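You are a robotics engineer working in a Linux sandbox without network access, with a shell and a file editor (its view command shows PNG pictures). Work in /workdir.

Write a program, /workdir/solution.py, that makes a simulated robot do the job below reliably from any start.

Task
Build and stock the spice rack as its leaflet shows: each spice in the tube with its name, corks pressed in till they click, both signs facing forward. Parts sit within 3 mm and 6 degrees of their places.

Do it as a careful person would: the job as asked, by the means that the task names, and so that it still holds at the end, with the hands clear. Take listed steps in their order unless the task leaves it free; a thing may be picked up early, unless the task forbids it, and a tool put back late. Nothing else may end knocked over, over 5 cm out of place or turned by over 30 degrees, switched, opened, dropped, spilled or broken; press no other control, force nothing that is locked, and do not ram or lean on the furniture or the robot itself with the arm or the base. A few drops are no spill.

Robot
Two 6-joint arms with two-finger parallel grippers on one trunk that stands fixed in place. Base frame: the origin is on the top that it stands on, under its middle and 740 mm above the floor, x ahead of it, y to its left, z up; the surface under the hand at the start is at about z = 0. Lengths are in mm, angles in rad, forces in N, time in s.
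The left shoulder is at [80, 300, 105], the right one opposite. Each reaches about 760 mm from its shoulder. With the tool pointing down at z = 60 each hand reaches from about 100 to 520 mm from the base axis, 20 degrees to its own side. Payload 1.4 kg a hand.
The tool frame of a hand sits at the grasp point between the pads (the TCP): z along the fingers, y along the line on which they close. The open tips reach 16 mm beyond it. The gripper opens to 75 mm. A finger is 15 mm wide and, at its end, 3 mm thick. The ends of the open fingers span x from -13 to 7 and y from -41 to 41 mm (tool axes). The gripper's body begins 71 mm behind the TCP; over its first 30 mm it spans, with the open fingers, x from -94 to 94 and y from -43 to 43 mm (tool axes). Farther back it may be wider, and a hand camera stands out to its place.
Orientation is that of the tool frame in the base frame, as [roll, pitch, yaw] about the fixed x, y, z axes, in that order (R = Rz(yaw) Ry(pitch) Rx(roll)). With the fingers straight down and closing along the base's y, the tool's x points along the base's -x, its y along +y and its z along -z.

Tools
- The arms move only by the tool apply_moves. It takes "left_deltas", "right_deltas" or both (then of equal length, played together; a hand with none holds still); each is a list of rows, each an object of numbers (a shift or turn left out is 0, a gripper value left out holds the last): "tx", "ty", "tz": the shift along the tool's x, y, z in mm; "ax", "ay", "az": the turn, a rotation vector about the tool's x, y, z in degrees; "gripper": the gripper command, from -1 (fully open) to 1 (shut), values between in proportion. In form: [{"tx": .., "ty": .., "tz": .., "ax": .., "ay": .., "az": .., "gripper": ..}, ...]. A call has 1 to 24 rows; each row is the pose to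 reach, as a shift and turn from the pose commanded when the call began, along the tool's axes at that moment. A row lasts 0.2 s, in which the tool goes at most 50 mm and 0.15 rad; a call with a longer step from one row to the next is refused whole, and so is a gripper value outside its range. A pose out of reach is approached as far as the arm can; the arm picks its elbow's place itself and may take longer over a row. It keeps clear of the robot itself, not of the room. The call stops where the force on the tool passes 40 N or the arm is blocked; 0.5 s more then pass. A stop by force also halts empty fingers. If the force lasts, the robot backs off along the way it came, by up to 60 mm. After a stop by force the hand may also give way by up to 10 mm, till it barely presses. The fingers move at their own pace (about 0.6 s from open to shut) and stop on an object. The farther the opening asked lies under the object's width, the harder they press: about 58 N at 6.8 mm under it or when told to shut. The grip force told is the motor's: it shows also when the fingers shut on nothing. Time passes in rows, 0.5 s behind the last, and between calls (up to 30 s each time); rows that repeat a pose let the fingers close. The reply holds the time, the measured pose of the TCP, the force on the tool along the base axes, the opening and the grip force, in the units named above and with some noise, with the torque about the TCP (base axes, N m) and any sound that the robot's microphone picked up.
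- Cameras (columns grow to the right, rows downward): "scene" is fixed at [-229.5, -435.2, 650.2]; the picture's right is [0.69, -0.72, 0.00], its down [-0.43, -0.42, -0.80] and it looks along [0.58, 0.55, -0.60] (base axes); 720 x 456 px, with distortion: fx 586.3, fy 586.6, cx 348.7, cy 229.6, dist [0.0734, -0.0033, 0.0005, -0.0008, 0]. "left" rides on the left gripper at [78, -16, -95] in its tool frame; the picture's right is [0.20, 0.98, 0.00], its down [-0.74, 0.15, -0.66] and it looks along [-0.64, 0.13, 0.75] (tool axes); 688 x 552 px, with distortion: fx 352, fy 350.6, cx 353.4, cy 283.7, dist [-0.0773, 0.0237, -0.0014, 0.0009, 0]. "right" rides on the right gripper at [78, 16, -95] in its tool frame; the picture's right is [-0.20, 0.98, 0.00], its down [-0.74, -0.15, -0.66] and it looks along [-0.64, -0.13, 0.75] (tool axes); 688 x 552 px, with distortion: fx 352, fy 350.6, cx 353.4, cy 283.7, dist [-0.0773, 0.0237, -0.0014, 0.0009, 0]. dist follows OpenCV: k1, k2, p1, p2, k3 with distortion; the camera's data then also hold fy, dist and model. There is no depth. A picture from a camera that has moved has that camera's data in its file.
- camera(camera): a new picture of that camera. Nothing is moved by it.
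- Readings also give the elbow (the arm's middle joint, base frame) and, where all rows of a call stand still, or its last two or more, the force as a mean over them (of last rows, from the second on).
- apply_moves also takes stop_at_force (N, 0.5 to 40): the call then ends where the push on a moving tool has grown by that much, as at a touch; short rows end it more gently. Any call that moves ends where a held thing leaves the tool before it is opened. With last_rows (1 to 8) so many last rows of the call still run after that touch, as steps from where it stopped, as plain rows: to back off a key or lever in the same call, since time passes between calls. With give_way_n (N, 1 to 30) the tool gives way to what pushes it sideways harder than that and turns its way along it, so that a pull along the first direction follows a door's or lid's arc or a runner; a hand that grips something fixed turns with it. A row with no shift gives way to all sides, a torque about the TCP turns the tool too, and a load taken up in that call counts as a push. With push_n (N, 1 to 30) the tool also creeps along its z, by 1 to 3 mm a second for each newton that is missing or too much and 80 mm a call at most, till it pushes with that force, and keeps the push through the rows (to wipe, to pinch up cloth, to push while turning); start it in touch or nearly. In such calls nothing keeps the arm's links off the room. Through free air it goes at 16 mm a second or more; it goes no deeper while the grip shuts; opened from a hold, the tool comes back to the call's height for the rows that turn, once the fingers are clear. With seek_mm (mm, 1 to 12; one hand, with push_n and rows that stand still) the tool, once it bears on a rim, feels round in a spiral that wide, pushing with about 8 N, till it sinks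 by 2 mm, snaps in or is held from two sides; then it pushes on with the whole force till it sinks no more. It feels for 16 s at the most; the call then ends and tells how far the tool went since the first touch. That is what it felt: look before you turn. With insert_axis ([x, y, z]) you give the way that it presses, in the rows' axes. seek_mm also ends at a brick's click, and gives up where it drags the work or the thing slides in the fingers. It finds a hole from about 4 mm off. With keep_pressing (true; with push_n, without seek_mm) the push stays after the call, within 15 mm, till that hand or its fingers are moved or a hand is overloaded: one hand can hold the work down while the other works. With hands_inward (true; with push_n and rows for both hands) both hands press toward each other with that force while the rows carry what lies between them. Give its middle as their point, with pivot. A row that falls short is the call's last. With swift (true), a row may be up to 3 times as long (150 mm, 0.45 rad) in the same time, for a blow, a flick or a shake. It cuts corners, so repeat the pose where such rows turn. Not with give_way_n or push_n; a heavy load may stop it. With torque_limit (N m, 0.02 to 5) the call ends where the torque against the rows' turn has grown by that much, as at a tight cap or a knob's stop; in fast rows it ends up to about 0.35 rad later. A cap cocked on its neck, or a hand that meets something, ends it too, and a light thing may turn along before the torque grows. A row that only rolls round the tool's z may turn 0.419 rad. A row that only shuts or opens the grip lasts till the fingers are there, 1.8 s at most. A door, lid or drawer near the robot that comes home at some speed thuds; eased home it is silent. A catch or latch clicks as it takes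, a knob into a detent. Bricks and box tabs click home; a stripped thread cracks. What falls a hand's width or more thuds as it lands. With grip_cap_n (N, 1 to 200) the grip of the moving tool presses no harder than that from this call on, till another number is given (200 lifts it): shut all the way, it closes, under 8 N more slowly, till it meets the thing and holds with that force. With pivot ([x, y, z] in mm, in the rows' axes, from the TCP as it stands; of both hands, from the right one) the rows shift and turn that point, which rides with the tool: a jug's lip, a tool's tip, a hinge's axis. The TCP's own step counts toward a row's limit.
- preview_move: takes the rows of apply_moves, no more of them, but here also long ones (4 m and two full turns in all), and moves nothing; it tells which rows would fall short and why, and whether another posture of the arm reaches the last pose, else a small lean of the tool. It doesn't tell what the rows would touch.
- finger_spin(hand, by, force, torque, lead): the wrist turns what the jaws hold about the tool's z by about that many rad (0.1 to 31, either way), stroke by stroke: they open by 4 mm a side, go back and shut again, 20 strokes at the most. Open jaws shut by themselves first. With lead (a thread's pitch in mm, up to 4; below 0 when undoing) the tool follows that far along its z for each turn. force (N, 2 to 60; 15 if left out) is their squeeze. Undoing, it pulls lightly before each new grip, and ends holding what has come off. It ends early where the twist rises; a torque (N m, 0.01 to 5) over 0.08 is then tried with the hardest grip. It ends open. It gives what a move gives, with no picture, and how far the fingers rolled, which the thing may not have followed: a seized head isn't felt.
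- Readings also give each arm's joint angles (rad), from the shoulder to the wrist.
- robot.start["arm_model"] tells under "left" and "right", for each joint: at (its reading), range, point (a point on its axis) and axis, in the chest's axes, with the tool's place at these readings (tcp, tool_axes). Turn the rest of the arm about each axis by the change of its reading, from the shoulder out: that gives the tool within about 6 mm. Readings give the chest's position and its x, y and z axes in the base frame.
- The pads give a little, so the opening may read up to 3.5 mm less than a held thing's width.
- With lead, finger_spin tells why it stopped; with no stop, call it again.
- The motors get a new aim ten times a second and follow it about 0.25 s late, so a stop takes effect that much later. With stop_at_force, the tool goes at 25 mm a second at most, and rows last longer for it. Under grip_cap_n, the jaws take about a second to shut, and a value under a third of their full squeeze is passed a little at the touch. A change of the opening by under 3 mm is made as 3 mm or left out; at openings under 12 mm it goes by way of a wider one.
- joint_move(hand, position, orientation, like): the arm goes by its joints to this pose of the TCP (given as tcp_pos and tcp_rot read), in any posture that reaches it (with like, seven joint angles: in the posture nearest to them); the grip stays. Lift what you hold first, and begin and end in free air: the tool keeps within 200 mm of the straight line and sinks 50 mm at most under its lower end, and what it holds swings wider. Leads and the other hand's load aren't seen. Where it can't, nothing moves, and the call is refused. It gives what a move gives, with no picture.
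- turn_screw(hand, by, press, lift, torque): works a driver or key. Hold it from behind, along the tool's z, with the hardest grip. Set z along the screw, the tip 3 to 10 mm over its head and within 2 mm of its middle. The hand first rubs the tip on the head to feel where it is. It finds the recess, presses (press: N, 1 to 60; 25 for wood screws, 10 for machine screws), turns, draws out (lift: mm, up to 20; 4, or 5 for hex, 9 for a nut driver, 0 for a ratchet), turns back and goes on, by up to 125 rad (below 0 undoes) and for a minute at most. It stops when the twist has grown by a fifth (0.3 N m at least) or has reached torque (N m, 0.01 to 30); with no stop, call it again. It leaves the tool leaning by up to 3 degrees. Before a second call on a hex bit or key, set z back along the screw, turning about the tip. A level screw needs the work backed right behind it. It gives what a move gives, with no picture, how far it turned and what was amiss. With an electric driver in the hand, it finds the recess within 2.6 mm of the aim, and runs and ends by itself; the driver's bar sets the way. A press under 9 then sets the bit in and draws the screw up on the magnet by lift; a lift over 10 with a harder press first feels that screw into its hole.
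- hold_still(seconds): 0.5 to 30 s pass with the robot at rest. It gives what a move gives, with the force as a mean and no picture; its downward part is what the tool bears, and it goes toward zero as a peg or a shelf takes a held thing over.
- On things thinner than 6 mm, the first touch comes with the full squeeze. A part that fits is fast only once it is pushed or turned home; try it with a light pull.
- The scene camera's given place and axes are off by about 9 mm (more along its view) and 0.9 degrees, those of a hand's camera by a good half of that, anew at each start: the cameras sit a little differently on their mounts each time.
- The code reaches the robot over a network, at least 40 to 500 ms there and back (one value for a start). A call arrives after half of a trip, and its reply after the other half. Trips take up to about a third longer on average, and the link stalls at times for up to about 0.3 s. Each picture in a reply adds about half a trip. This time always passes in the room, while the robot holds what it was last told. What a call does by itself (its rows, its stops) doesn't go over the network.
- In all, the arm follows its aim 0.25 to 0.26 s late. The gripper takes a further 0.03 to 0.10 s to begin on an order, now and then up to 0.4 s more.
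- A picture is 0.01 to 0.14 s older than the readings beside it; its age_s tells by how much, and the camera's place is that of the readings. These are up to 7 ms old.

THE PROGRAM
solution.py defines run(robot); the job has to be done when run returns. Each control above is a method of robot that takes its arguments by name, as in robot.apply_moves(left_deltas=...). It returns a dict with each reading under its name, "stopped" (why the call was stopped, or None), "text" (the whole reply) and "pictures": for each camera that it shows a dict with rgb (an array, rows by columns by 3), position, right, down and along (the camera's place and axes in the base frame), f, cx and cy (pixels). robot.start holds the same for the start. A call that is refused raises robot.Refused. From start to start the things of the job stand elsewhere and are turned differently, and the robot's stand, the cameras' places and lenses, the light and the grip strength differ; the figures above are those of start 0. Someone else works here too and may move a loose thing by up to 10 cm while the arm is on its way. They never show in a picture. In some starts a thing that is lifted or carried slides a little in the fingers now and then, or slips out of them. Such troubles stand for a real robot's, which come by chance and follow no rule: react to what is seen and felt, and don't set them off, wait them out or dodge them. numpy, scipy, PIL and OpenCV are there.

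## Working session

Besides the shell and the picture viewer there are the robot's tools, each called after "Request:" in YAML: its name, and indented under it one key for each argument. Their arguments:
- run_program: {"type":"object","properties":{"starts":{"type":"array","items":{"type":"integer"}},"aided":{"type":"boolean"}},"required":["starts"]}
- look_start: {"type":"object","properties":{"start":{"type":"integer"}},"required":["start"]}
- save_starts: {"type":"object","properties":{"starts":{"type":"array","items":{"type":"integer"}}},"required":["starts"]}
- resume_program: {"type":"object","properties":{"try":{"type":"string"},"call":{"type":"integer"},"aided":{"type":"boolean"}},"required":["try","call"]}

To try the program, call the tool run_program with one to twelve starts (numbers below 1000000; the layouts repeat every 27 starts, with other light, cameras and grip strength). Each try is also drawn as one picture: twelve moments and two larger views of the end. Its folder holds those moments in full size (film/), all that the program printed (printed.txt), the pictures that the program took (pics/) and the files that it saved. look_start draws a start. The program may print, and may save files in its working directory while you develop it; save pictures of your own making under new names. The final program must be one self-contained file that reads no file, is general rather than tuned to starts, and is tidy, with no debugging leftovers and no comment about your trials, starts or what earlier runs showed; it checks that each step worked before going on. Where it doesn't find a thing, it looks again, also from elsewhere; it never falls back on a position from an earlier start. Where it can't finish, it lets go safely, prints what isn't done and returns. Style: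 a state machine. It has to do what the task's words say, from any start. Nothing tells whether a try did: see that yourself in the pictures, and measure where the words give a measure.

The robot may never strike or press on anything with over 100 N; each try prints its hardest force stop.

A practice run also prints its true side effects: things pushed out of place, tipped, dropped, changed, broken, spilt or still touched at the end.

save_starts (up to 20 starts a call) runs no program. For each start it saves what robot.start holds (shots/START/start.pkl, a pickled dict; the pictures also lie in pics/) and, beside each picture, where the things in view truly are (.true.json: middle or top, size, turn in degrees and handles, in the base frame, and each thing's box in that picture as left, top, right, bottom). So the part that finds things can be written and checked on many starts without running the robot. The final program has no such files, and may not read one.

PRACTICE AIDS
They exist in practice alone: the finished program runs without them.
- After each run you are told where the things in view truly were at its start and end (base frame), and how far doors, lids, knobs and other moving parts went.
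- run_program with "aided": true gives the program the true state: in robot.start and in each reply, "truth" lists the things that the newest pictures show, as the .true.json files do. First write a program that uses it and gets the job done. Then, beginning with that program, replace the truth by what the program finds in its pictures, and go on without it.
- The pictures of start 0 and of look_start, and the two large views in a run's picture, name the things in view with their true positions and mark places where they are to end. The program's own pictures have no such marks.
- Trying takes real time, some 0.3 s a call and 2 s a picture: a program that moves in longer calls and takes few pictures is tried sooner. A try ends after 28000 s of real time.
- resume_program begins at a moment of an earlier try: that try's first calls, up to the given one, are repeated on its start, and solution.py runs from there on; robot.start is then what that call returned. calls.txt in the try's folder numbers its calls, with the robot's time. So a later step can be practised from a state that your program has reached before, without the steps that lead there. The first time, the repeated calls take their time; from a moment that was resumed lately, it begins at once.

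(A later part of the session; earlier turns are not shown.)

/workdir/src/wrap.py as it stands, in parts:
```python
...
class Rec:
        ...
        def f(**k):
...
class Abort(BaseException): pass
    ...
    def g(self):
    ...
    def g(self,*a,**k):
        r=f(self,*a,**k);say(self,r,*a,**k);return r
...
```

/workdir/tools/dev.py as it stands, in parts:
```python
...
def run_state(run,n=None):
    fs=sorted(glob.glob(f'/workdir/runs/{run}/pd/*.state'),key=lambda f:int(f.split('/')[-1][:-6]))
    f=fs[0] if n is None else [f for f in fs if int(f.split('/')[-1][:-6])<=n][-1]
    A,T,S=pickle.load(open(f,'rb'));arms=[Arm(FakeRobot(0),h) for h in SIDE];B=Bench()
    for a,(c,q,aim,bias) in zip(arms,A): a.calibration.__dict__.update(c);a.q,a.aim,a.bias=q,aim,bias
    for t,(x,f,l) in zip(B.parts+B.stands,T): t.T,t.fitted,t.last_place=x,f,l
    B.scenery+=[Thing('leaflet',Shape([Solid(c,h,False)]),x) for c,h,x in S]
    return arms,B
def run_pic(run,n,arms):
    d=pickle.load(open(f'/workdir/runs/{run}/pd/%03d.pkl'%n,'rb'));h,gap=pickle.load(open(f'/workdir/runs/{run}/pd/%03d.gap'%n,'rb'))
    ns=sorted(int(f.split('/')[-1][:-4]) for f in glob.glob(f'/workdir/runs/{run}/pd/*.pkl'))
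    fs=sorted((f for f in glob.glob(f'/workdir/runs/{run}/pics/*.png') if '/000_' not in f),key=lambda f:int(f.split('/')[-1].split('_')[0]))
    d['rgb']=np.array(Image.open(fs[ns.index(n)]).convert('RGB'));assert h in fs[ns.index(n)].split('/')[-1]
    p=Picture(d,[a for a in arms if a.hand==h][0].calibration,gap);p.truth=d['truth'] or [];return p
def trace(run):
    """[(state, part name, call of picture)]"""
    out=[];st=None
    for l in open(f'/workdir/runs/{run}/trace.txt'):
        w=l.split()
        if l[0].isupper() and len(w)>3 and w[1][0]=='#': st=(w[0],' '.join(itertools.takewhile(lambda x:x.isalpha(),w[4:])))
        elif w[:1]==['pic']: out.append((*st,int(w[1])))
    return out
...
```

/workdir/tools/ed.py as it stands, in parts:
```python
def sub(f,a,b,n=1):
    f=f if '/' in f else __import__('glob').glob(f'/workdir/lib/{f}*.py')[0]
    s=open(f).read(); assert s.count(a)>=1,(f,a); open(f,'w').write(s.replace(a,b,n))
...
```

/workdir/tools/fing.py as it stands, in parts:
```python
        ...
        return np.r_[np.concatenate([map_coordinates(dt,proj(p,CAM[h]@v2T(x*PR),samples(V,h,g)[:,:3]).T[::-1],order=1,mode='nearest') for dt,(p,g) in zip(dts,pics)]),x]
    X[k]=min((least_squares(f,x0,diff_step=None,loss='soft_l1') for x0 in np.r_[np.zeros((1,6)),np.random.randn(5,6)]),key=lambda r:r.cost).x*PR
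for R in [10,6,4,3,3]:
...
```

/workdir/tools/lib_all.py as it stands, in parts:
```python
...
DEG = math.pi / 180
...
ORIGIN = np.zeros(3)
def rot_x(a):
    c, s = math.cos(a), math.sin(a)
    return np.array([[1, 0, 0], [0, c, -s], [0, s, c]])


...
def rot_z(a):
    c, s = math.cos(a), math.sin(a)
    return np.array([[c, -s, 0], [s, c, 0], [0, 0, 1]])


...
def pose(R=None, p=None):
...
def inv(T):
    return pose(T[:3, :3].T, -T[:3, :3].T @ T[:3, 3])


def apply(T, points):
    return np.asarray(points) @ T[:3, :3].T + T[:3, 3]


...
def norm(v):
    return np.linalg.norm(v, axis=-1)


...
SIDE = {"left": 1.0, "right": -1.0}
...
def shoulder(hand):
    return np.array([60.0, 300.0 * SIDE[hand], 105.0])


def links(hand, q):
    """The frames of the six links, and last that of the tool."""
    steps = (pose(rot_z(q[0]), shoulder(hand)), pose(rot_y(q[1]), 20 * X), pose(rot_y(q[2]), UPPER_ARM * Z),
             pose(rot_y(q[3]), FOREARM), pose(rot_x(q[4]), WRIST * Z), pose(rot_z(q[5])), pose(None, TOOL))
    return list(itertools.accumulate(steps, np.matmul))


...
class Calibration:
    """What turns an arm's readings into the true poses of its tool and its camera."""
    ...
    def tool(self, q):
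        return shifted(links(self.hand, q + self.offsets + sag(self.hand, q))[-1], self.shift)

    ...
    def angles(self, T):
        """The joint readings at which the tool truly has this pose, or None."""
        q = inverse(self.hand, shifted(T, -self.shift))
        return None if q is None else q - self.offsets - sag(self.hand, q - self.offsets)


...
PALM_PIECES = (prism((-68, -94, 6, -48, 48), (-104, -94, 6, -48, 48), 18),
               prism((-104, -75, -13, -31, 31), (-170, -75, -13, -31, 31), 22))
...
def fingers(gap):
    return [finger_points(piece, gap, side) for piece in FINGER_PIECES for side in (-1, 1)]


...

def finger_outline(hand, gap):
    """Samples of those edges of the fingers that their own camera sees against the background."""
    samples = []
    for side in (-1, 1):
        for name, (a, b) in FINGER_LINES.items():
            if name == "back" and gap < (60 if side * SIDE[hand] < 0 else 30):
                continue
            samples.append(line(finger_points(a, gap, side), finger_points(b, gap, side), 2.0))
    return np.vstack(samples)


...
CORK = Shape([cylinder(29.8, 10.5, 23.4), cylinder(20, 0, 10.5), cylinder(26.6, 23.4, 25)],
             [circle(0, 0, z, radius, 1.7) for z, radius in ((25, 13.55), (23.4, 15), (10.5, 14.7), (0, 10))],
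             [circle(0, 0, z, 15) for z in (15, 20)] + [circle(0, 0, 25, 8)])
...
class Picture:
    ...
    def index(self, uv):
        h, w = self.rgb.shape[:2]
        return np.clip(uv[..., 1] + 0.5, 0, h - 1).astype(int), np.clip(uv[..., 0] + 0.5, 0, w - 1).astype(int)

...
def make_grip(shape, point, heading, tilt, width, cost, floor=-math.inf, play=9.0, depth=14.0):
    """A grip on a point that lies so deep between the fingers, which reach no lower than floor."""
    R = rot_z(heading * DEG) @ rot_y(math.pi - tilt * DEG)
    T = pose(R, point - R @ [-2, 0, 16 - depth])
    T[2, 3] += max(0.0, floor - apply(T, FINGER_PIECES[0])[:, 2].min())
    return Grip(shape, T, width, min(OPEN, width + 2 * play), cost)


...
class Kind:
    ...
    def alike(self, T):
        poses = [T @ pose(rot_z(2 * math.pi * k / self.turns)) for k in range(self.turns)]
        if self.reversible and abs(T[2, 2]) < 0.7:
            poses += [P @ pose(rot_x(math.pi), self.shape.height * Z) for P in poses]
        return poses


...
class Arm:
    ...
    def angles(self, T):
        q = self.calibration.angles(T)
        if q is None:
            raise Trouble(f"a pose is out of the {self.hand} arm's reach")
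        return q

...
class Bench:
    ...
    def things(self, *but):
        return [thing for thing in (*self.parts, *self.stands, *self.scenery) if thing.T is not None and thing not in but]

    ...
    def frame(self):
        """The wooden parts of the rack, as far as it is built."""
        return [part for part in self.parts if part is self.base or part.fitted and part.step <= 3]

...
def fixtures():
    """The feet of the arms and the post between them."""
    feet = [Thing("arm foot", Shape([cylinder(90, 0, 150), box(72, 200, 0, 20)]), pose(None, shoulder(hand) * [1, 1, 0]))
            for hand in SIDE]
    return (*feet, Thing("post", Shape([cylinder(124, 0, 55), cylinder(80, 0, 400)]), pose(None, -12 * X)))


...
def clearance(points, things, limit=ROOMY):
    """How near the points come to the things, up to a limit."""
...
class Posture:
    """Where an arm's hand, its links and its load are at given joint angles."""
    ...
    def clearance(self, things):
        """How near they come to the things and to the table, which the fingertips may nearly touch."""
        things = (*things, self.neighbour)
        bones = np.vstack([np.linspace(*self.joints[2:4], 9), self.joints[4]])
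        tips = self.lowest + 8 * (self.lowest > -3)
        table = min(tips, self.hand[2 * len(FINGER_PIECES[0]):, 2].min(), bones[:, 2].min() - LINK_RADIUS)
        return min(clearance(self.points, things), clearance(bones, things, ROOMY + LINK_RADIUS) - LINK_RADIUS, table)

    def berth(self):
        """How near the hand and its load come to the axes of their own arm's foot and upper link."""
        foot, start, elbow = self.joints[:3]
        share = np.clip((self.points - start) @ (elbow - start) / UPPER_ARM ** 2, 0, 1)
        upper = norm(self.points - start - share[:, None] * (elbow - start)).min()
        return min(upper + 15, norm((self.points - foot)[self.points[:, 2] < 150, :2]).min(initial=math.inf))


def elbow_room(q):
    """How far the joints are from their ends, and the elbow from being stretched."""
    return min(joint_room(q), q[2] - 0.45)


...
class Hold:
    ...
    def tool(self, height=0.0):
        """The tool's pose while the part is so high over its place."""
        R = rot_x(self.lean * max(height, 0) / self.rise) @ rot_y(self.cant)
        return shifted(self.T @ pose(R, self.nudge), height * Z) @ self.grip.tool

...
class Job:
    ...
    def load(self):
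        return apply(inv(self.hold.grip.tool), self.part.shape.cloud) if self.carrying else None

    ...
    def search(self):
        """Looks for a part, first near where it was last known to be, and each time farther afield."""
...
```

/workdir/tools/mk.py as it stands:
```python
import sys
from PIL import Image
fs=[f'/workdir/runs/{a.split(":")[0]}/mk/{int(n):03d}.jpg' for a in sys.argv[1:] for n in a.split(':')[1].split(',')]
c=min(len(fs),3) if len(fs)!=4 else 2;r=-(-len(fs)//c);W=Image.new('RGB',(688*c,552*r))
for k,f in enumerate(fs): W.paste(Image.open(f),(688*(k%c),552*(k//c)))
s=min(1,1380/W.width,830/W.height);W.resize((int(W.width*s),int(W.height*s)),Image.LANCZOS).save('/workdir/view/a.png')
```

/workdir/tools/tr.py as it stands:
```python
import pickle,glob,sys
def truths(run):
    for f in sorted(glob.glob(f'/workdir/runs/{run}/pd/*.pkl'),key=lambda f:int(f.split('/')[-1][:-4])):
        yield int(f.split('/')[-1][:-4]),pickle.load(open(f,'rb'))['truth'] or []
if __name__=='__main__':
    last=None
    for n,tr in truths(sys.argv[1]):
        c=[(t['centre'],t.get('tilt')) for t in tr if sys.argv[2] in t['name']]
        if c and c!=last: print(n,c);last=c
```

```bash
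cd /workdir; cat > tools/f.py <<'E'
from selfc import *
from scipy.optimize import least_squares
D=[]
for run in ('025_start70','025_start63'):
    for h,gap,post,aims,t in pickle.load(open(f'/workdir/runs/{run}/probe.pkl','rb')):
        m=re.search(r'\(row (\d+): ([^;]*); short by ([\d.]+) mm',t)
        if m and 'body' in m[2] and int(m[1])>7: D.append((run,h,gap,post,aims[int(m[1])-2],aims[int(m[1])-1],float(m[3]),'no clear' in t,t))
print(np.histogram([d[6] for d in D],[0,2,4,6,8,10,12,16,30,300])[0],np.mean([d[7] for d in D]))
print([d[8][-150:] for d in D if not d[7]][:3])
def prep(d):
    h,gap,q=d[1],d[2],(d[4]+d[5])/2;F=links(h,q)
    P=apply(F[-1],np.vstack(fingers(gap)+list(PALM_PIECES)+[[[78,-16*SIDE[h],-95.]]]))
    return F,P,len(np.vstack(fingers(gap)))
def sd(P,a,b):
    s=np.clip((P-a)@(b-a)/((b-a)@(b-a)+1e-9),0,1);return norm(P-a-s[:,None]*(b-a))
def bx(P,F,c,h):
    d=np.abs(apply(inv(F),P)-c)-h;return norm(np.maximum(d,0))+np.minimum(d.max(1),0)
def gaps(x,e):
    F,P,n=e;m=np.zeros(len(P));m[n:]=x[0];m[-1]=x[1]
    o=F[0][:3,3]*[1,1,0]
    return np.array([(sd(P,o,o+x[2]*Z)-m).min()-x[3],(sd(P,F[1][:3,3],F[1][:3,3])-m).min()-x[4],(sd(P,F[1][:3,3],F[2][:3,3])-m).min()-x[5]])
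DE=[d for d in D if not d[3]];E=[prep(d) for d in DE]
x0=np.array([0,10,50,50,45,42.])
r=least_squares(lambda x:[gaps(x,e).min() for e in E],x0,loss='soft_l1',f_scale=2,diff_step=1e-2,x_scale=5)
print(r.x);G=np.array([gaps(r.x,e) for e in E]);g=G.min(1)
print('edge',np.percentile(g,[0,1,5,25,50,75,95,99,100]),np.bincount(G.argmin(1)))
for k in list(np.argsort(-g)[:8])+list(np.argsort(g)[:8]):
    d=DE[k];F,P,n=E[k];o=shoulder(d[1])*[1,1,0];L=P-o;i=np.argmin(sd(P,F[1][:3,3],F[1][:3,3]))
    print(round(g[k]),G[k].round(),d[1],d[2],d[6],np.degrees(d[4]).round().tolist(),'tcp',(F[-1][:3,3]-o).round(),'near',apply(inv(F[-1]),P[i]).round(),apply(inv(F[0]),P[i]).round())
# present berth at the edge
arm={h:NS(hand=h,calibration=Calibration(h,np.eye(4))) for h in SIDE}
b=[Posture(arm[d[1]],(d[4]+d[5])/2,d[2]).berth() for d in DE];print('berth',np.percentile(b,[0,1,5,25,50,75,95,99,100]))
DP=[d for d in D if d[3]];c=[clearance(Posture(arm[d[1]],(d[4]+d[5])/2,d[2]).hand,fixtures()[2:],100) for d in DP];print('post',np.percentile(c,[0,1,5,25,50,75,95,99,100]))
E
tools/py tools/f.py
```

```text
[  0  51 193 188 157 121   3   0   0] 0.9985974754558204
[": row 19, 20, 21, 22, 23 (row 19: the arm would meet the robot's body; short by 11.0 mm and 0.0 rad; another posture of the arm reaches the last pose)"]
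[-7.64 19.54 -0.17 93.32 45.9  34.91]
edge [-32.21 -24.29 -10.9   -3.74  -0.05   3.76  19.19  26.86  33.15] [135 425  34]
33 [33. 64. 75.] right 48 8.0 [72.0, -21.0, 151.0, 14.0, 2.0, 3.0] tcp [ 81. 240.  20.] near [ 78.  16. -95.] [136.  20. -55.]
32 [32. 34. 45.] left 48 3.0 [79.0, -24.0, 146.0, 50.0, -6.0, -37.0] tcp [ 36. 142.  23.] near [   6.   48. -104.] [98. 15. 19.]
29 [29. 30. 41.] left 48 4.0 [64.0, -32.0, 150.0, 48.0, -14.0, -44.0] tcp [ 55. 139.  22.] near [   6.   48. -104.] [86. 15. 13.]
29 [31. 29. 40.] left 70 5.0 [-56.0, -22.0, 137.0, 68.0, 9.0, -68.0] tcp [  24. -149.   71.] near [-11.  59. -55.] [ 88. -25.  18.]
28 [28. 36. 47.] right 48 6.0 [-85.0, -21.0, 135.0, 67.0, -0.0, 32.0] tcp [  35. -126.   68.] near [  6. -43. -38.] [101.  -9.   1.]
28 [28. 29. 40.] left 70 3.0 [97.0, -16.0, 141.0, 58.0, 7.0, -65.0] tcp [ 41. 153.  33.] near [  6.  65. -72.] [ 89. -28.  -0.]
27 [27. 36. 47.] right 70 5.0 [-88.0, -14.0, 132.0, 68.0, -5.0, 40.0] tcp [  46. -136.   68.] near [  5. -54. -38.] [102.   1.   1.]
27 [29. 27. 38.] right 12 5.0 [72.0, -28.0, 149.0, 59.0, 8.0, 94.0] tcp [ 23. 134.  18.] near [-44. -48. -86.] [84. -8.  4.]
-32 [-32.  15.  26.] left 12 8.0 [3.0, -57.0, 165.0, 27.0, 20.0, 19.0] tcp [188. -32.  38.] near [ -13.  -31. -170.] [ 65. -17.  55.]
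-32 [-32.   7.  18.] right 12 6.0 [22.0, -53.0, 160.0, 42.0, -34.0, -44.0] tcp [112. 116.  36.] near [   6.   48. -104.] [62. 35.  1.]
-30 [-30.  -2.   8.] right 48 6.0 [27.0, -27.0, 150.0, 60.0, -1.0, 22.0] tcp [61. 54. 18.] near [  6. -48. -86.] [ 61. -24.  -1.]
-29 [-29.   8.  19.] left 70 9.0 [66.0, -56.0, 162.0, 38.0, -16.0, -20.0] tcp [ 35. 155.  28.] near [   6.   32. -104.] [79. 29. -1.]
-28 [-28.   4.  15.] right 48 4.0 [32.0, -45.0, 158.0, 44.0, -23.0, -43.0] tcp [102. 106.  18.] near [   6.   48. -104.] [65. 25. -3.]
-25 [-25.   5.   6.] left 48 4.0 [44.0, -22.0, 144.0, 67.0, 3.0, -19.0] tcp [72. 40. 40.] near [  5.  36. -55.] [ 71.  14. -10.]
-24 [-24.  -5.   6.] right 48 10.0 [37.0, -21.0, 149.0, 60.0, 6.0, -38.0] tcp [95. 18. 19.] near [  6.  54. -72.] [ 58.   3. -14.]
-23 [-23.   1.  12.] left 48 9.0 [-23.0, -24.0, 145.0, 65.0, 3.0, -28.0] tcp [ 67. -60.  38.] near [  6.  48. -68.] [64. 14.  1.]
berth [13.63 18.72 28.13 41.03 49.13 57.99 78.15 88.74 96.13]
post [-38.96 -37.96 -36.41 -29.03 -16.59  -4.65  11.56  49.12  66.22]
```

```bash
cd /workdir; python - <<'E'
s=open('tools/f.py').read()
a=s.index('def gaps');b=s.index('r=least')
s=s[:a]+'''def gaps(x,e):
    F,P,n=e;m=np.zeros(len(P));m[n:]=x[0];m[-1]=x[1]
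    o=pose(None,F[0][:3,3]*[1,1,0])
    return np.array([(bx(P,o,[x[2],0,0],x[3:6])-m).min()-12,(bx(P,F[0],[x[6],0,x[7]],x[8:11])-m).min()-12,(sd(P,F[1][:3,3],F[2][:3,3])-m).min()-x[11]])
DE=[d for d in D if not d[3]];E=[prep(d) for d in DE]
x0=np.array([0,15,0,36,100,60,20,0,33,35,35,42.])
'''+s[b:]
s=s.replace('diff_step=1e-2,','diff_step=None,').replace('[:8]','[:6]')
open('tools/f.py','w').write(s)
E
tools/py tools/f.py | tail -n +3
```

```text
[-17.56  17.41   5.59  22.3   95.45  45.89 -50.06 -20.82 123.78  -9.9   22.04  43.55]
edge [-17.96 -12.3   -7.1   -2.31   0.03   2.25   6.23   9.5   13.47] [122 181 291]
13 [13. 23. 38.] left 12 10.0 [-29.0, -54.0, 166.0, 26.0, -31.0, -29.0] tcp [188. -30.  33.] near [ -13.   31. -170.] [65.  8. 45.]
13 [52. 14. 13.] left 48 3.0 [14.0, -25.0, 145.0, 41.0, -3.0, -10.0] tcp [180.  49.  34.] near [ 78. -16. -95.] [ 86. -32.  -8.]
11 [11. 30. 27.] right 70 9.0 [8.0, -54.0, 164.0, 40.0, 30.0, 40.0] tcp [149. -38.  17.] near [ -13.  -31. -148.] [ 61. -12.  31.]
11 [11. 40. 68.] right 48 8.0 [72.0, -21.0, 151.0, 14.0, 2.0, 3.0] tcp [ 81. 240.  20.] near [ 78.  16. -95.] [136.  20. -55.]
10 [51. 11. 10.] right 12 4.0 [33.0, -17.0, 142.0, 45.0, -5.0, -24.0] tcp [152.  95.  23.] near [ 78.  16. -95.] [ 85. -29.  -5.]
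10 [36. 10. 22.] right 48 4.0 [12.0, -42.0, 154.0, 28.0, 7.0, 8.0] tcp [208.  30.  53.] near [ 78.  16. -95.] [ 94.  24. -30.]
-18 [ 22.  12. -18.] left 48 8.0 [11.0, -25.0, 138.0, 76.0, 1.0, -8.0] tcp [75.  6. 75.] near [  6.  24. -25.] [70. 15. -5.]
-16 [  1.  13. -16.] left 48 7.0 [-44.0, -35.0, 140.0, 74.0, -0.0, -11.0] tcp [ 51. -59.  75.] near [  6.  24. -25.] [68. 15. -5.]
-15 [ 12.  13. -15.] right 48 4.0 [52.0, -32.0, 137.0, 77.0, -0.0, 8.0] tcp [41. 65. 86.] near [  5. -24. -12.] [ 68. -16.  -7.]
-14 [ 44.  22. -14.] left 48 10.0 [14.0, -22.0, 132.0, 77.0, 0.0, -2.0] tcp [90. 20. 89.] near [ 6. 24. -5.] [ 87.  22. -10.]
-14 [  1.   9. -14.] left 48 9.0 [63.0, -27.0, 138.0, 77.0, 1.0, -10.0] tcp [42. 58. 76.] near [  6.  24. -25.] [65. 12. -4.]
-14 [ 59.  28. -14.] left 70 6.0 [14.0, -22.0, 131.0, 75.0, -1.0, 10.0] tcp [102.  35.  89.] near [  6. -35. -12.] [ 97. -24.  -3.]
berth [13.63 18.72 28.13 41.03 49.13 57.99 78.15 88.74 96.13]
post [-38.96 -37.96 -36.41 -29.03 -16.59  -4.65  11.56  49.12  66.22]
```

```bash
cd /workdir; cat > tools/f.py <<'E'
from selfc import *
from scipy.optimize import least_squares
D=[]
for run in ('025_start70','025_start63'):
    for h,gap,post,aims,t in pickle.load(open(f'/workdir/runs/{run}/probe.pkl','rb')):
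        m=re.search(r'\(row (\d+): ([^;]*); short by ([\d.]+) mm',t)
        if m and 'body' in m[2] and int(m[1])>7: D.append((run,h,gap,post,aims[int(m[1])-2],aims[int(m[1])-1],float(m[3])))
def prep(d):
    h,gap,q=d[1],d[2],(d[4]+d[5])/2;F=links(h,q);cam=np.array([78,-16*SIDE[h],-95.])
    G=[np.vstack(fingers(gap)),PALM_PIECES[0],np.linspace([-44,0,-104],[-44,0,-170],6),np.linspace([-15,0,-130],cam,7),cam[None]]
    return F,apply(F[-1],np.vstack(G)),np.repeat(np.arange(5),[len(g) for g in G])
def sd(P,a,b):
    s=np.clip((P-a)@(b-a)/((b-a)@(b-a)+1e-9),0,1);return norm(P-a-s[:,None]*(b-a))
def bx(P,F,c,h):
    d=np.abs(apply(inv(F),P)-c)-h;return norm(np.maximum(d,0))+np.minimum(d.max(1),0)
def allg(x,e):
    F,P,g=e;m=np.r_[0,x[:4]][g]
    o=F[0][:3,3]*[1,1,0]
    return np.array([bx(P,pose(None,o),[0,0,0],x[4:7])-x[7],sd(P,apply(F[0],[x[8],0,x[9]]),apply(F[0],[20,0,0]))-x[10],sd(P,apply(F[1],[0,0,x[11]]),F[2][:3,3])-x[12],
        sd(P,np.array([x[13],0,0]),np.array([x[13],0,x[14]]))-x[15]])-m
DE=D;E=[prep(d) for d in DE]
x0=np.array([-5,30,8,18, 30,95,50,15, 0,-40,48, 50,42, -12,50,60.])
r=least_squares(lambda x:np.r_[[allg(x,e).min() for e in E],(x-x0)*.1],x0,loss='soft_l1',f_scale=3,x_scale=5)
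print(r.x);A=[allg(r.x,e) for e in E];g=np.array([a.min() for a in A])
post=np.array([d[3] for d in DE])
for s in (~post,post): print('edge',np.percentile(g[s],[0,1,5,25,50,75,95,99,100]))
K=[(a.min(1).argmin(),e[2][a.min(0).argmin()]) for a,e in zip(A,E)]
for k,n in sorted(Counter(K).items()): print(tuple(map(int,k)),n,np.percentile([x for x,kk in zip(g,K) if kk==k],[5,50,95]).round())
for k in list(np.argsort(-g)[:6]):
    d=DE[k];F,P,n=E[k];print(round(g[k]),d[3],d[1],d[2],np.degrees(d[4]).round().tolist(),'tcp',(F[-1][:3,3]).round())
E
tools/py tools/f.py
```

```text
[ -9.83  30.    12.79  19.85  19.03  85.67  35.27  24.88   0.2  -40.15  45.27  36.47  34.13  -3.3   52.14  51.66]
edge [-14.23 -10.51  -7.5   -2.77   0.02   2.62   7.14  13.45  18.1 ]
edge [-22.85 -12.93  -9.48  -4.08  -0.38   6.06  24.26  36.15  46.12]
(0, 0) 99 [-5.  0.  5.]
(0, 4) 42 [-11.  -1.   7.]
(1, 0) 194 [-5. -0.  4.]
(1, 1) 30 [-9. -0.  9.]
(1, 3) 5 [-2. -0.  2.]
(1, 4) 195 [-8.  0. 10.]
(2, 4) 34 [-9.  1.  5.]
(3, 0) 86 [-8. -0. 25.]
(3, 1) 1 [21. 21. 21.]
(3, 4) 27 [-11.  -3.  21.]
46 True right 12 [76.0, 11.0, 103.0, 65.0, 3.0, 66.0] tcp [99.  5. 78.]
37 True right 12 [78.0, 10.0, 104.0, 61.0, 7.0, 55.0] tcp [107.   6.  75.]
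31 True right 48 [81.0, 9.0, 102.0, 64.0, 6.0, 54.0] tcp [88.  3. 88.]
31 True right 70 [76.0, 4.0, 111.0, 63.0, 2.0, 67.0] tcp [ 89. -25.  74.]
26 True left 48 [-88.0, -1.0, 117.0, 62.0, 1.0, 37.0] tcp [88. 64. 72.]
26 True left 12 [-76.0, -5.0, 124.0, 60.0, 3.0, -102.0] tcp [70. 42. 62.]
```

```bash
cd /workdir; cat lib/30_shapes.py | sed -n 1,146p
```

```text
# ---------------------------------------------------------------------------------------------
# Shapes. An edge sample is a row of a point and a direction.
# ---------------------------------------------------------------------------------------------


def line(a, b, step=4.0):
    a, b = np.array(a, float), np.array(b, float)
    n = max(1, round(norm(b - a) / step))
    return np.c_[a + ((np.arange(n) + 0.5) / n)[:, None] * (b - a), np.tile(unit(b - a), (n, 1))]


def circle(x, y, z, radius, step=3.0):
    a = np.linspace(0, 2 * math.pi, round(2 * math.pi * radius / step), endpoint=False)
    return np.c_[x + radius * np.cos(a), y + radius * np.sin(a), 0 * a + z, -np.sin(a), np.cos(a), 0 * a]


def rectangle(x, y, z, length, width, corner=0.0, step=4.0):
    p = np.array([[1, 1, 0], [-1, 1, 0], [-1, -1, 0], [1, -1, 0]]) * [length / 2, width / 2, 0] + [x, y, z]
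    sides = zip(p, np.roll(p, -1, 0))
    return np.vstack([line(a + corner * unit(b - a), b - corner * unit(b - a), step) for a, b in sides])


def posts(length, width, z0, z1, step=4.0):
    return np.vstack([line((x, y, z0), (x, y, z1), step) for x, y in grid([-1, 1], [-1, 1]) * [length / 2, width / 2]])


@dataclass
class Solid:
    """A box, or an upright cylinder, in the frame of its part."""
    centre: np.ndarray
    half: np.ndarray
    round: bool

    def blocks(self, eye, points, margin):
        """Which of the points it hides from the eye."""
        o, d, half = eye - self.centre, points - eye + 1e-9, self.half + margin
        a, b = (-half - o) / d, (half - o) / d
        enter, leave = np.minimum(a, b).max(-1), np.maximum(a, b).min(-1)
        if self.round:
            dd, od = (d[..., :2] ** 2).sum(-1), d[..., :2] @ o[:2]
            root = np.sqrt(np.maximum(od * od - dd * (o[:2] @ o[:2] - half[0] ** 2), 0))
            enter, leave = np.maximum(enter, (-od - root) / dd), np.minimum(leave, (-od + root) / dd)
        return (enter < leave) & (enter < 1) & (leave > 0)

    def distance(self, points):
        d = np.abs(points - self.centre) - self.half
        if self.round:
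            d = np.stack([norm((points - self.centre)[..., :2]) - self.half[0], d[..., 2]], -1)
        return norm(np.maximum(d, 0)) + np.minimum(d.max(-1), 0)

    def surface(self, step=12.0):
        """Points all over its surface."""
        axes = [np.linspace(-1, 1, math.ceil(2 * h / step) + 1) for h in self.half]
        p = grid(*axes)
        p = p[np.abs(p).max(1) == 1]
        if self.round:
            p[:, :2] = unit(p[:, :2]) * np.abs(p[:, :2]).max(1, keepdims=True)
        return self.centre + p * self.half


def box(length, width, z0, z1, x=0.0, y=0.0):
    return Solid(np.array([x, y, (z0 + z1) / 2]), np.array([length, width, z1 - z0]) / 2, False)


def cylinder(diameter, z0, z1):
    return Solid(np.array([0, 0, (z0 + z1) / 2]), np.array([diameter, diameter, z1 - z0]) / 2, True)


class Shape:
    """The form of a thing, whose origin is in the middle of its underside.

    Its skin is where its colour is read, and its screens are those of its solids that can't be seen through.
    """

    def __init__(self, solids, edges=(), skin=None, screens=None):
        self.solids = solids
        self.screens = screens or solids
        self.edges = np.vstack([np.zeros((0, 6)), *edges])
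        self.cloud = np.vstack([s.surface() for s in solids])
        self.skin = self.cloud if skin is None else np.vstack(skin)[:, :3]
        self.height = self.cloud[:, 2].max()
        self.middle = (self.cloud.min(0) + self.cloud.max(0)) / 2
        self.radius = norm(self.cloud - self.middle).max()
        self.round = solids[0].round

    def blocks(self, eye, points, margin):
        return np.any([s.blocks(eye, points, margin) for s in self.solids], 0)

    def hides(self, eye, points):
        return np.any([s.blocks(eye, points, 0.3) for s in self.screens], 0)

    def distance(self, points):
        return np.min([s.distance(points) for s in self.solids], 0)

    def outline(self, eye):
        """The edge samples that can be seen from the eye."""
        rows = [self.edges]
        for s in self.solids[:1] if self.round else ():
            turn_away = math.acos(min(1.0, s.half[0] / max(norm(eye[:2]), 1e-6)))
            for a in math.atan2(eye[1], eye[0]) + np.array([-turn_away, turn_away]):
                p = s.centre + s.half[0] * np.array([math.cos(a), math.sin(a), 0])
                rows.append(line(p - s.half[2] * Z, p + s.half[2] * Z, 3.0))
        rows = np.vstack(rows)
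        return rows[~self.blocks(eye, rows[:, :3], -0.25)]


MORTISE_X = 90.0
SOCKET_X = (-52.0, 0.0, 52.0)
SLOT_Y = 35.0
BAND = (36.5, 58.3)

BASE = Shape([box(216, 92, 0, 22)],
             [rectangle(0, 0, 22, 216, 92, 6, 6), rectangle(0, 0, 0, 216, 92, 6, 10)]
             + [rectangle(x, 0, 22, 13, 31, 1, 3) for x in (-MORTISE_X, MORTISE_X)]
             + [circle(x, 0, 22, 14.5) for x in SOCKET_X]
             + [line((-half, y + side, 22), (half, y + side, 22), 6)
                for half, y in ((49, SLOT_Y), (29, -SLOT_Y)) for side in (-1.8, 1.8)])
RAIL = Shape([box(216, 48, 0, 12)],
             [rectangle(0, 0, 12, 216, 48, 6, 6), rectangle(0, 0, 0, 216, 48, 6, 10)]
             + [rectangle(x, 0, 12, 13, 31, 1, 3) for x in (-MORTISE_X, MORTISE_X)]
             + [circle(x, 0, 12, 15) for x in SOCKET_X])
UPRIGHT = Shape([box(12, 46, 11, 59), box(11.6, 30, 0, 70)],
                [posts(12, 46, 12, 58, 3), posts(12, 30, 60, 69, 3), posts(12, 30, 2, 10, 3), rectangle(0, 0, 70, 11, 29, 1, 2.5),
                 rectangle(0, 0, 1, 11, 29, 1, 2.5), rectangle(0, 0, 11, 12, 46, 0, 3)]
                + [line((-6, y, 59), (6, y, 59), 2.5) for y in (-23, 23)]
                + [line((x, 16 * s, 59), (x, 23 * s, 59), 2.5) for x in (-6, 6) for s in (-1, 1)])
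TUBE = Shape([cylinder(28, 1.5, 105), cylinder(24, 0, 1.5)],
             [circle(0, 0, z, 14.1, 1.5) for z in BAND] + [circle(0, 0, z, 14) for z in (1.5, 105)] + [circle(0, 0, 105.3, 12)],
             [circle(0, 0, z, 14.1) for z in (39.5, 41.5, 53.5, 55.5)], [cylinder(28, *BAND)])
CORK = Shape([cylinder(29.8, 10.5, 23.4), cylinder(20, 0, 10.5), cylinder(26.6, 23.4, 25)],
             [circle(0, 0, z, radius, 1.7) for z, radius in ((25, 13.55), (23.4, 15), (10.5, 14.7), (0, 10))],
             [circle(0, 0, z, 15) for z in (15, 20)] + [circle(0, 0, 25, 8)])
BARK, STALK, PODS = (Shape([cylinder(2 * radius, 0, length)],
                           [circle(0, 0, z, radius, 2) for z in (0, length)] + [circle(0, 0, z, 5.8, 2) for z in ties],
                           [circle(0, 0, z, radius) for z in (28, 34, 40, 46, 52, 72, 77)])
                     for radius, length, ties in ((6, 80, ()), (6, 84, ()), (5.3, 84, (18.5, 21.5, 60.5, 63.5))))
HEADER = Shape([box(100, 3, 0, 170)], [posts(100, 3, 0, 170, 6)] + [rectangle(0, 0, z, 100, 3) for z in (0, 170)])
HEADER_HALO = Shape([box(108, 12, 40, 174)])
PRICE = Shape([box(60, 3, 0, 36)], [posts(60, 3, 0, 36, 2.5)] + [rectangle(0, 0, z, 60, 3, 0, 3) for z in (0, 36)])
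CARD_STAND = Shape([box(120, 180, 0, 18), box(106, 16, 18, 40, y=69)],
                   [rectangle(0, 0, 18, 120, 180, 9, 5), rectangle(0, 0, 0, 120, 180, 9, 8)])
FILLING_STAND = Shape([box(112, 250, 0, 18)],
                      [rectangle(0, 0, 18, 112, 250, 9, 6), rectangle(0, 0, 0, 112, 250, 9, 10)]
                      + [circle(-30, y, 18, 14.5) for y in (-90, 0, 90)])
```

```bash
cd /workdir; cat tools/ed.py; tools/py - <<'E'
from ed import *
sub('20','''def finger_outline(hand, gap):''','''def distance_from_rod(points, a, b):
    share = np.clip((points - a) @ (b - a) / ((b - a) @ (b - a)), 0, 1)
    return norm(points - a - share[:, None] * (b - a))


def berth(hand, q, gap, load=None):
    """About how much nearer a hand and its load may come to the arm's own foot and upper link, or to the post."""
    frames = links(hand, q)
    foot, start, elbow = (frame[:3, 3] for frame in frames[:3])
    rods = ((foot + (0, -72, -89), foot + (0, 72, -89), 44), (foot - 40 * Z, start, 45), (start, elbow, 34), (ORIGIN, 55 * Z, 52))
    camera = (78, -16 * SIDE[hand], -95)
    points = apply(frames[-1], np.vstack([camera, *fingers(gap), camera if load is None else load]))
    radii = 20 * (np.arange(len(points)) == 0)
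    return min((distance_from_rod(points, a, b) - radii).min() - radius for a, b, radius in rods)


def finger_outline(hand, gap):''')
E
cat > tools/g.py <<'E'
from selfc import *
D=[]
for run in ('025_start70','025_start63'):
    for h,gap,post,aims,t in pickle.load(open(f'/workdir/runs/{run}/probe.pkl','rb')):
        m=re.search(r'\(row (\d+): ([^;]*); short by ([\d.]+) mm',t)
        if m and 'body' in m[2] and int(m[1])>7: D.append((post,berth(h,(aims[int(m[1])-2]+aims[int(m[1])-1])/2,gap)))
for p in (False,True): print(np.percentile([b for q,b in D if q==p],[0,1,5,25,50,75,95,99,100]))
arms,B=run_state('024_start70',440)
c=[p for p in B.parts if p.name=='cork of the red tube'][0];a=arms[0];R=[]
for g in c.kind.grips[:8]:
    for k,T in enumerate(c.kind.alike(pose(None,(129,351,0)))):
        q=a.calibration.angles(T@g.tool)
        if q is not None and elbow_room(q)>1.5*DEG: R.append((round(berth('left',q,g.opening)),round(berth('left',q,40)),round(np.degrees(np.arccos(-g.tool[2,2]))),k*15,np.degrees(q).round().tolist(),round(Posture(a,q,48).clearance(B.things(c)))))
for r in sorted(R,reverse=True)[:12]: print(r)
E
tools/py tools/g.py
```

```text
def sub(f,a,b,n=1):
    f=f if '/' in f else __import__('glob').glob(f'/workdir/lib/{f}*.py')[0]
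    s=open(f).read(); assert s.count(a)>=1,(f,a); open(f,'w').write(s.replace(a,b,n))
def cut(f,a,b,new):
    """replace from the start of a up to (not including) b"""
    f=f if '/' in f else __import__('glob').glob(f'/workdir/lib/{f}*.py')[0]
    s=open(f).read(); i=s.index(a); j=s.index(b,i+1) if b else len(s); open(f,'w').write(s[:i]+new+s[j:])
[-11.63 -10.12  -6.92  -1.55   1.28   4.68  11.47  15.31  18.22]
[-23.83 -17.24 -12.55  -7.89  -3.55   5.01  21.81  32.26  42.27]
(-11, -11, 14, 60, [33.0, -53.0, 156.0, 64.0, -9.0, -23.0], -18)
(-11, -11, 7, 75, [42.0, -44.0, 154.0, 63.0, -7.0, -30.0], 1)
(-12, -8, 0, 75, [47.0, -35.0, 152.0, 62.0, -3.0, -25.0], 1)
(-13, -13, 7, 0, [27.0, -44.0, 154.0, 63.0, 0.0, 30.0], -31)
(-15, -15, 7, 60, [39.0, -43.0, 154.0, 62.0, -5.0, -18.0], -19)
(-15, -15, 0, 90, [52.0, -37.0, 152.0, 63.0, -3.0, -35.0], 1)
(-16, -16, 21, 60, [24.0, -62.0, 157.0, 66.0, -15.0, -31.0], -16)
(-17, -17, 14, 75, [33.0, -52.0, 155.0, 65.0, -12.0, -38.0], -13)
(-18, -17, 0, 345, [17.0, -36.0, 152.0, 63.0, -3.0, 35.0], -14)
(-18, -18, 0, 0, [22.0, -35.0, 151.0, 62.0, -3.0, 25.0], -31)
(-19, -19, 28, 60, [7.0, -68.0, 158.0, 71.0, -25.0, -46.0], -26)
(-19, -19, 21, 15, [42.0, -63.0, 157.0, 66.0, 7.0, 28.0], -38)
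```

```bash
cd /workdir; cat > tools/g.py <<'E'
from selfc import *
arms,B=run_state('024_start70',440)
c=[p for p in B.parts if p.name=='cork of the red tube'][0];a=arms[0];R=[]
print(np.degrees(a.calibration.offsets),a.calibration.shift)
p=run_pic('024_start70',368,arms);print(berth('left',p.q,48))
for tilt in range(-70,71,7):
  for side in (-30,-15,0,15,30):
    R=[]
    g=make_grip(CORK,19*Z,0,tilt,30,0,11.5,depth=7)
    for k in range(0,360,10):
        T=pose(rot_z(k*DEG),(131,350,0))@pose(None,19*Z)@pose(rot_x(side*DEG))@pose(None,-19*Z)@g.tool
        q=a.calibration.angles(T)
        if q is not None and elbow_room(q)>1.5*DEG:
            P=Posture(a,q,44)
            if P.lowest>1: R.append((round(berth('left',q,48)),round(berth('left',q,40)),tilt,side,k,np.degrees(q).round().tolist(),round(P.clearance(B.things(c))),round(P.lowest)))
    if R and max(R)[0]>-9: print(max(R))
E
tools/py tools/g.py
```

```text
[ 0.99  0.31 -0.19  0.81  2.88 -1.79] [3.57 5.46 3.97]
10.283020517502521
(5, 5, -49, 0, 20, [24.0, 25.0, 129.0, 74.0, -6.0, 5.0], -13, 2)
(12, 13, -42, -15, 0, [17.0, 19.0, 132.0, 72.0, -4.0, 25.0], 4, 4)
(5, 6, -42, 0, 310, [-24.0, 8.0, 145.0, 66.0, -21.0, 23.0], 4, 11)
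(4, 4, -42, 15, 20, [17.0, 19.0, 132.0, 72.0, -13.0, -10.0], 4, 4)
(12, 13, -35, -15, 0, [20.0, 12.0, 134.0, 70.0, -3.0, 27.0], 13, 5)
(5, 6, -35, 0, 320, [-15.0, 2.0, 144.0, 65.0, -18.0, 24.0], 1, 11)
(3, 3, -35, 15, 30, [22.0, 12.0, 134.0, 70.0, -11.0, -13.0], 11, 5)
(12, 12, -28, -15, 0, [22.0, 5.0, 137.0, 68.0, -1.0, 29.0], 6, 5)
(3, 3, -28, 0, 330, [-6.0, -5.0, 144.0, 65.0, -14.0, 24.0], -4, 11)
(-1, 1, -28, 15, 40, [26.0, 5.0, 137.0, 68.0, -10.0, -16.0], 4, 5)
(9, 10, -21, -15, 350, [19.0, -3.0, 140.0, 67.0, -1.0, 35.0], 10, 5)
(-2, 0, -21, 0, 330, [-3.0, -13.0, 147.0, 64.0, -13.0, 28.0], -4, 11)
(-4, -1, -21, 15, 50, [30.0, -2.0, 140.0, 66.0, -9.0, -21.0], 4, 5)
(9, 10, -14, -15, 350, [23.0, -9.0, 143.0, 66.0, 1.0, 39.0], 7, 5)
(-3, -3, -14, 0, 340, [5.0, -19.0, 148.0, 63.0, -9.0, 27.0], -12, 11)
(-6, -3, -14, 15, 60, [32.0, -9.0, 142.0, 65.0, -10.0, -28.0], 9, 5)
(1, 3, -7, -15, 350, [28.0, -16.0, 145.0, 65.0, 4.0, 43.0], 5, 5)
(-5, -2, -7, 15, 60, [28.0, -16.0, 145.0, 64.0, -12.0, -31.0], 9, 5)
(-4, -4, 0, -15, 0, [38.0, -23.0, 147.0, 64.0, 9.0, 42.0], -9, 6)
(-4, -1, 0, 15, 60, [24.0, -23.0, 148.0, 63.0, -15.0, -35.0], 6, 6)
(-2, 0, 7, 15, 60, [17.0, -30.0, 150.0, 64.0, -19.0, -40.0], 4, 5)
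(-6, -5, 14, 15, 60, [9.0, -36.0, 152.0, 65.0, -23.0, -46.0], 2, 5)
(-8, -8, 21, 15, 50, [-3.0, -45.0, 155.0, 67.0, -29.0, -47.0], -14, 5)
(-7, -4, 28, 15, 130, [16.0, -18.0, 146.0, 76.0, -23.0, -112.0], 12, 5)
(-8, -4, 35, 15, 120, [3.0, -16.0, 146.0, 78.0, -28.0, -116.0], 8, 5)
```

```bash
cd /workdir; for n in "top rail" upright tube cork "price" "header" "cinn|vanil|lemon" base; do python - "$n" <<'E'
import glob,re,sys,numpy as np
S=[];G=[]
for f in glob.glob('runs/02[0-4]_*/trace.txt')+glob.glob('runs/019_*/trace.txt'):
    if '024_start63' in f: continue
    cur=None
    for l in open(f):
        w=l.split()
        if l[0].isupper() and len(w)>3 and w[1][0]=='#': cur=' '.join(w[4:]);st=w[0]
        elif cur and re.search(sys.argv[1],cur) and (sys.argv[1]=='cork' or 'cork' not in cur):
            if w[0]=='spot': S.append(float(w[2]))
            if w[0]=='look_at_grip': G.append(float(w[2]))
print(sys.argv[1],len(S),np.percentile(S,[0,2,5,10,25,50]).round(2) if S else'',np.percentile(G,[0,2,5,10,50]).round(2) if G else '')
E
done; sed -n '/^INSPECT/,$p' runs/024_start77/trace.txt | grep -E "price|INSPECT|TROUBLE|pic|holder|lean" | cut -c1-140 | head -40
```

```text
top rail 39 [0.74 0.76 0.76 0.77 0.8  0.83] [0.68 0.7  0.72 0.72 0.76]
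upright 79 [0.34 0.5  0.59 0.6  0.64 0.69] [0.45 0.5  0.54 0.57 0.67]
tube 114 [0.63 0.65 0.66 0.67 0.7  0.74] [0.63 0.69 0.71 0.73 0.79]
cork 126 [0.16 0.31 0.53 0.68 0.74 0.78] [0.48 0.72 0.74 0.76 0.83]
price 16 [0.64 0.66 0.69 0.72 0.76 0.82] [0.58 0.67 0.73 0.75 0.84]
header 145 [0.24 0.35 0.41 0.47 0.71 0.78] [0.6  0.63 0.69 0.75 0.88]
cinn|vanil|lemon 114 [0.5  0.53 0.57 0.58 0.63 0.72] [0.55 0.59 0.6  0.62 0.77]
base 20 [0.79 0.79 0.79 0.79 0.79 0.8 ] [0.76 0.76 0.76 0.76 0.78]
INSPECT #632 t1972 r1317 header sign
   pic 634
   pic 636
   pic 638
    locate_holder sup 0.66 n 298 [ 0.5 -0.2  1.  -0.1  0.2 -0.1] w2.5
   lean jud -0.6
    judge:price sign sup 0.75 n  32 [ 0.9  0.2  0.8 -0.2 -0.   0. ] w1
   lean jud 1.2
    locate_holder sup 0.63 n 395 [0.1 1.9 1.2 0.1 0.3 0.3] w2.5
   lean jud -6.8
    judge:price sign sup 0.48 n  13 [ 0.   0.1  0.1 -0.  -0.   0. ] w1
   lean jud 2.4
    locate_holder sup 0.54 n 362 [-0.6  1.3 -1.8  0.1  0.1  0.1] w2.5
   lean jud -2.6
    judge:price sign sup 0.47 n  62 [ 0.7 -0.1  0.3  0.   0.1  0.1] w1
   lean jud 6.6
  TROUBLE the price sign isn't in its place
SEARCH #638 t1985 r1329 price sign
   sightings price sign 50@434,147,4(-28,-81)
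   plan price sign NONE cpu113
SEARCH #652 t2022 r1351 price sign
   sightings price sign 
SEARCH #666 t2064 r1373 price sign
   sightings price sign 62@432,148,3(-30,-81)
   plan price sign NONE cpu126
SEARCH #681 t2107 r1393 price sign
   sightings price sign 
SEARCH #694 t2136 r1411 price sign
   sightings price sign 
SEARCH #708 t2172 r1432 price sign
   sightings price sign 
SEARCH #722 t2210 r1453 price sign
   sightings price sign 36@288,170,7(-27,-76)
   plan price sign l50(3.5,3.3) cpu155
REACH #741 t2254 r1476 price sign [288.3 170.8   7.9]
   pic 744
    locate_holder sup 0.45 n 163 [ 3.3  0.1 -0.8 -0.1  0.2 -0. ] w2.5
   lean spo 6.7
GRASP #744 t2263 r1479 price sign
   pic 749
```

```bash
cd /workdir; python tools/mk.py 024_start77:634,636,638; python tools/tr.py 024_start77 "price" | tail -4;  python tools/tr.py 024_start77 "rack base" | tail -3; grep -n -B12 -A3 "in the left arm's way" runs/024_start77/trace.txt | grep -v "   pic" | cut -c1-150 | head -50
```

```text
543 [([366.0, 367.0, 46.0], 6)]
551 [([363.0, 365.0, 29.0], 1)]
554 [([364.0, 365.0, 28.0], 3)]
611 [([364.0, 365.0, 28.0], 2)]
5 [([398.0, 364.0, 11.0], 0)]
369-CARRY #448 t1356 r938 cork of the green tube
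370-AIM #450 t1363 r941 cork of the green tube 0
372-    look_at_grip sup 0.87 n  91 [ 0.3  0.  -0.6 -0.   0.   0. ] w2.5
373-    locate_holder sup 0.72 n 210 [ 0.3 -1.6 -0.1  0.   0.3 -0.1] w2.5
374-    tube_sway    sup 0.41 n  53 [0.  0.  0.  0.  0.3 0. ] w0.5
375-   sway [-0.1 -0.6  0. ]
377-    look_at_grip sup 0.86 n  91 [ 0.1 -0.  -0.2  0.   0.1  0. ] w2.5
378-    locate_holder sup 0.65 n 209 [ 1.1 -1.6 -0.9 -0.1  0.2 -0. ] w2.5
379-    tube_sway    sup 0.42 n  56 [-0.  -0.1 -0.   0.6  0.   0. ] w0.5
380-   sway [-1.2  0.  -0. ]
381:  TROUBLE something is in the left arm's way
382-RECOVER #458 t1397 r968 cork of the green tube
383-   gap 28.1
384-REPLAN #461 t1400 r971 cork of the green tube
385-   plan cork of the green tube l7(0.0,0.9) cpu79
386-CARRY #461 t1400 r971 cork of the green tube
387-AIM #462 t1402 r973 cork of the green tube 0
389-    look_at_grip sup 0.75 n  92 [ 0.   0.  -0.1 -0.   0.1  0. ] w2.5
390-    locate_holder sup 0.67 n 170 [ 0.9 -2.1  0.2  0.   0.2 -0.3] w2.5
391-    tube_sway    sup 0.44 n  53 [ 0.  -0.1 -0.   0.3  0.1  0. ] w0.5
392-   sway [-0.7 -0.2 -0. ]
393:  TROUBLE something is in the left arm's way
394-RECOVER #466 t1419 r989 cork of the green tube
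395-   gap 28.1
396-REPLAN #469 t1422 r991 cork of the green tube
--
398-CARRY #469 t1422 r992 cork of the green tube
399-AIM #470 t1426 r995 cork of the green tube 0
401-    look_at_grip sup 0.73 n  92 [-0.  -0.  -0.2 -0.   0.3  0. ] w2.5
402-    locate_holder sup 0.66 n 389 [ 1.2 -0.2 -0.4  0.2  0.4 -0. ] w2.5
403-    tube_sway    sup 0.27 n  59 [ 0.3 -0.2 -0.   1.2  0.9  0. ] w0.5
404-   sway [-0. -0. -0.]
406-    look_at_grip sup 0.77 n  90 [ 0.2 -0.  -0.3 -0.   0.2  0. ] w2.5
407-    locate_holder sup 0.69 n 392 [ 0.8  0.2 -1.2 -0.   0.6 -0.4] w2.5
408-    tube_sway    sup 0.33 n  56 [ 0.2 -0.  -0.   0.   0.9  0. ] w0.5
409-   sway [-0.2 -1.8 -0. ]
410:  TROUBLE something is in the left arm's way
411-RECOVER #478 t1459 r1022 cork of the green tube
412-   gap 27.8
413-REPLAN #481 t1463 r1024 cork of the green tubeTraceback (most recent call last):
  File "/workdir/tools/mk.py", line 5, in <module>
    for k,f in enumerate(fs): W.paste(Image.open(f),(688*(k%c),552*(k//c)))
                                      ~~~~~~~~~~^^^
    fp = builtins.open(filename, "rb")
FileNotFoundError: [Errno 2] No such file or directory: '/workdir/runs/024_start77/mk/634.jpg'
```

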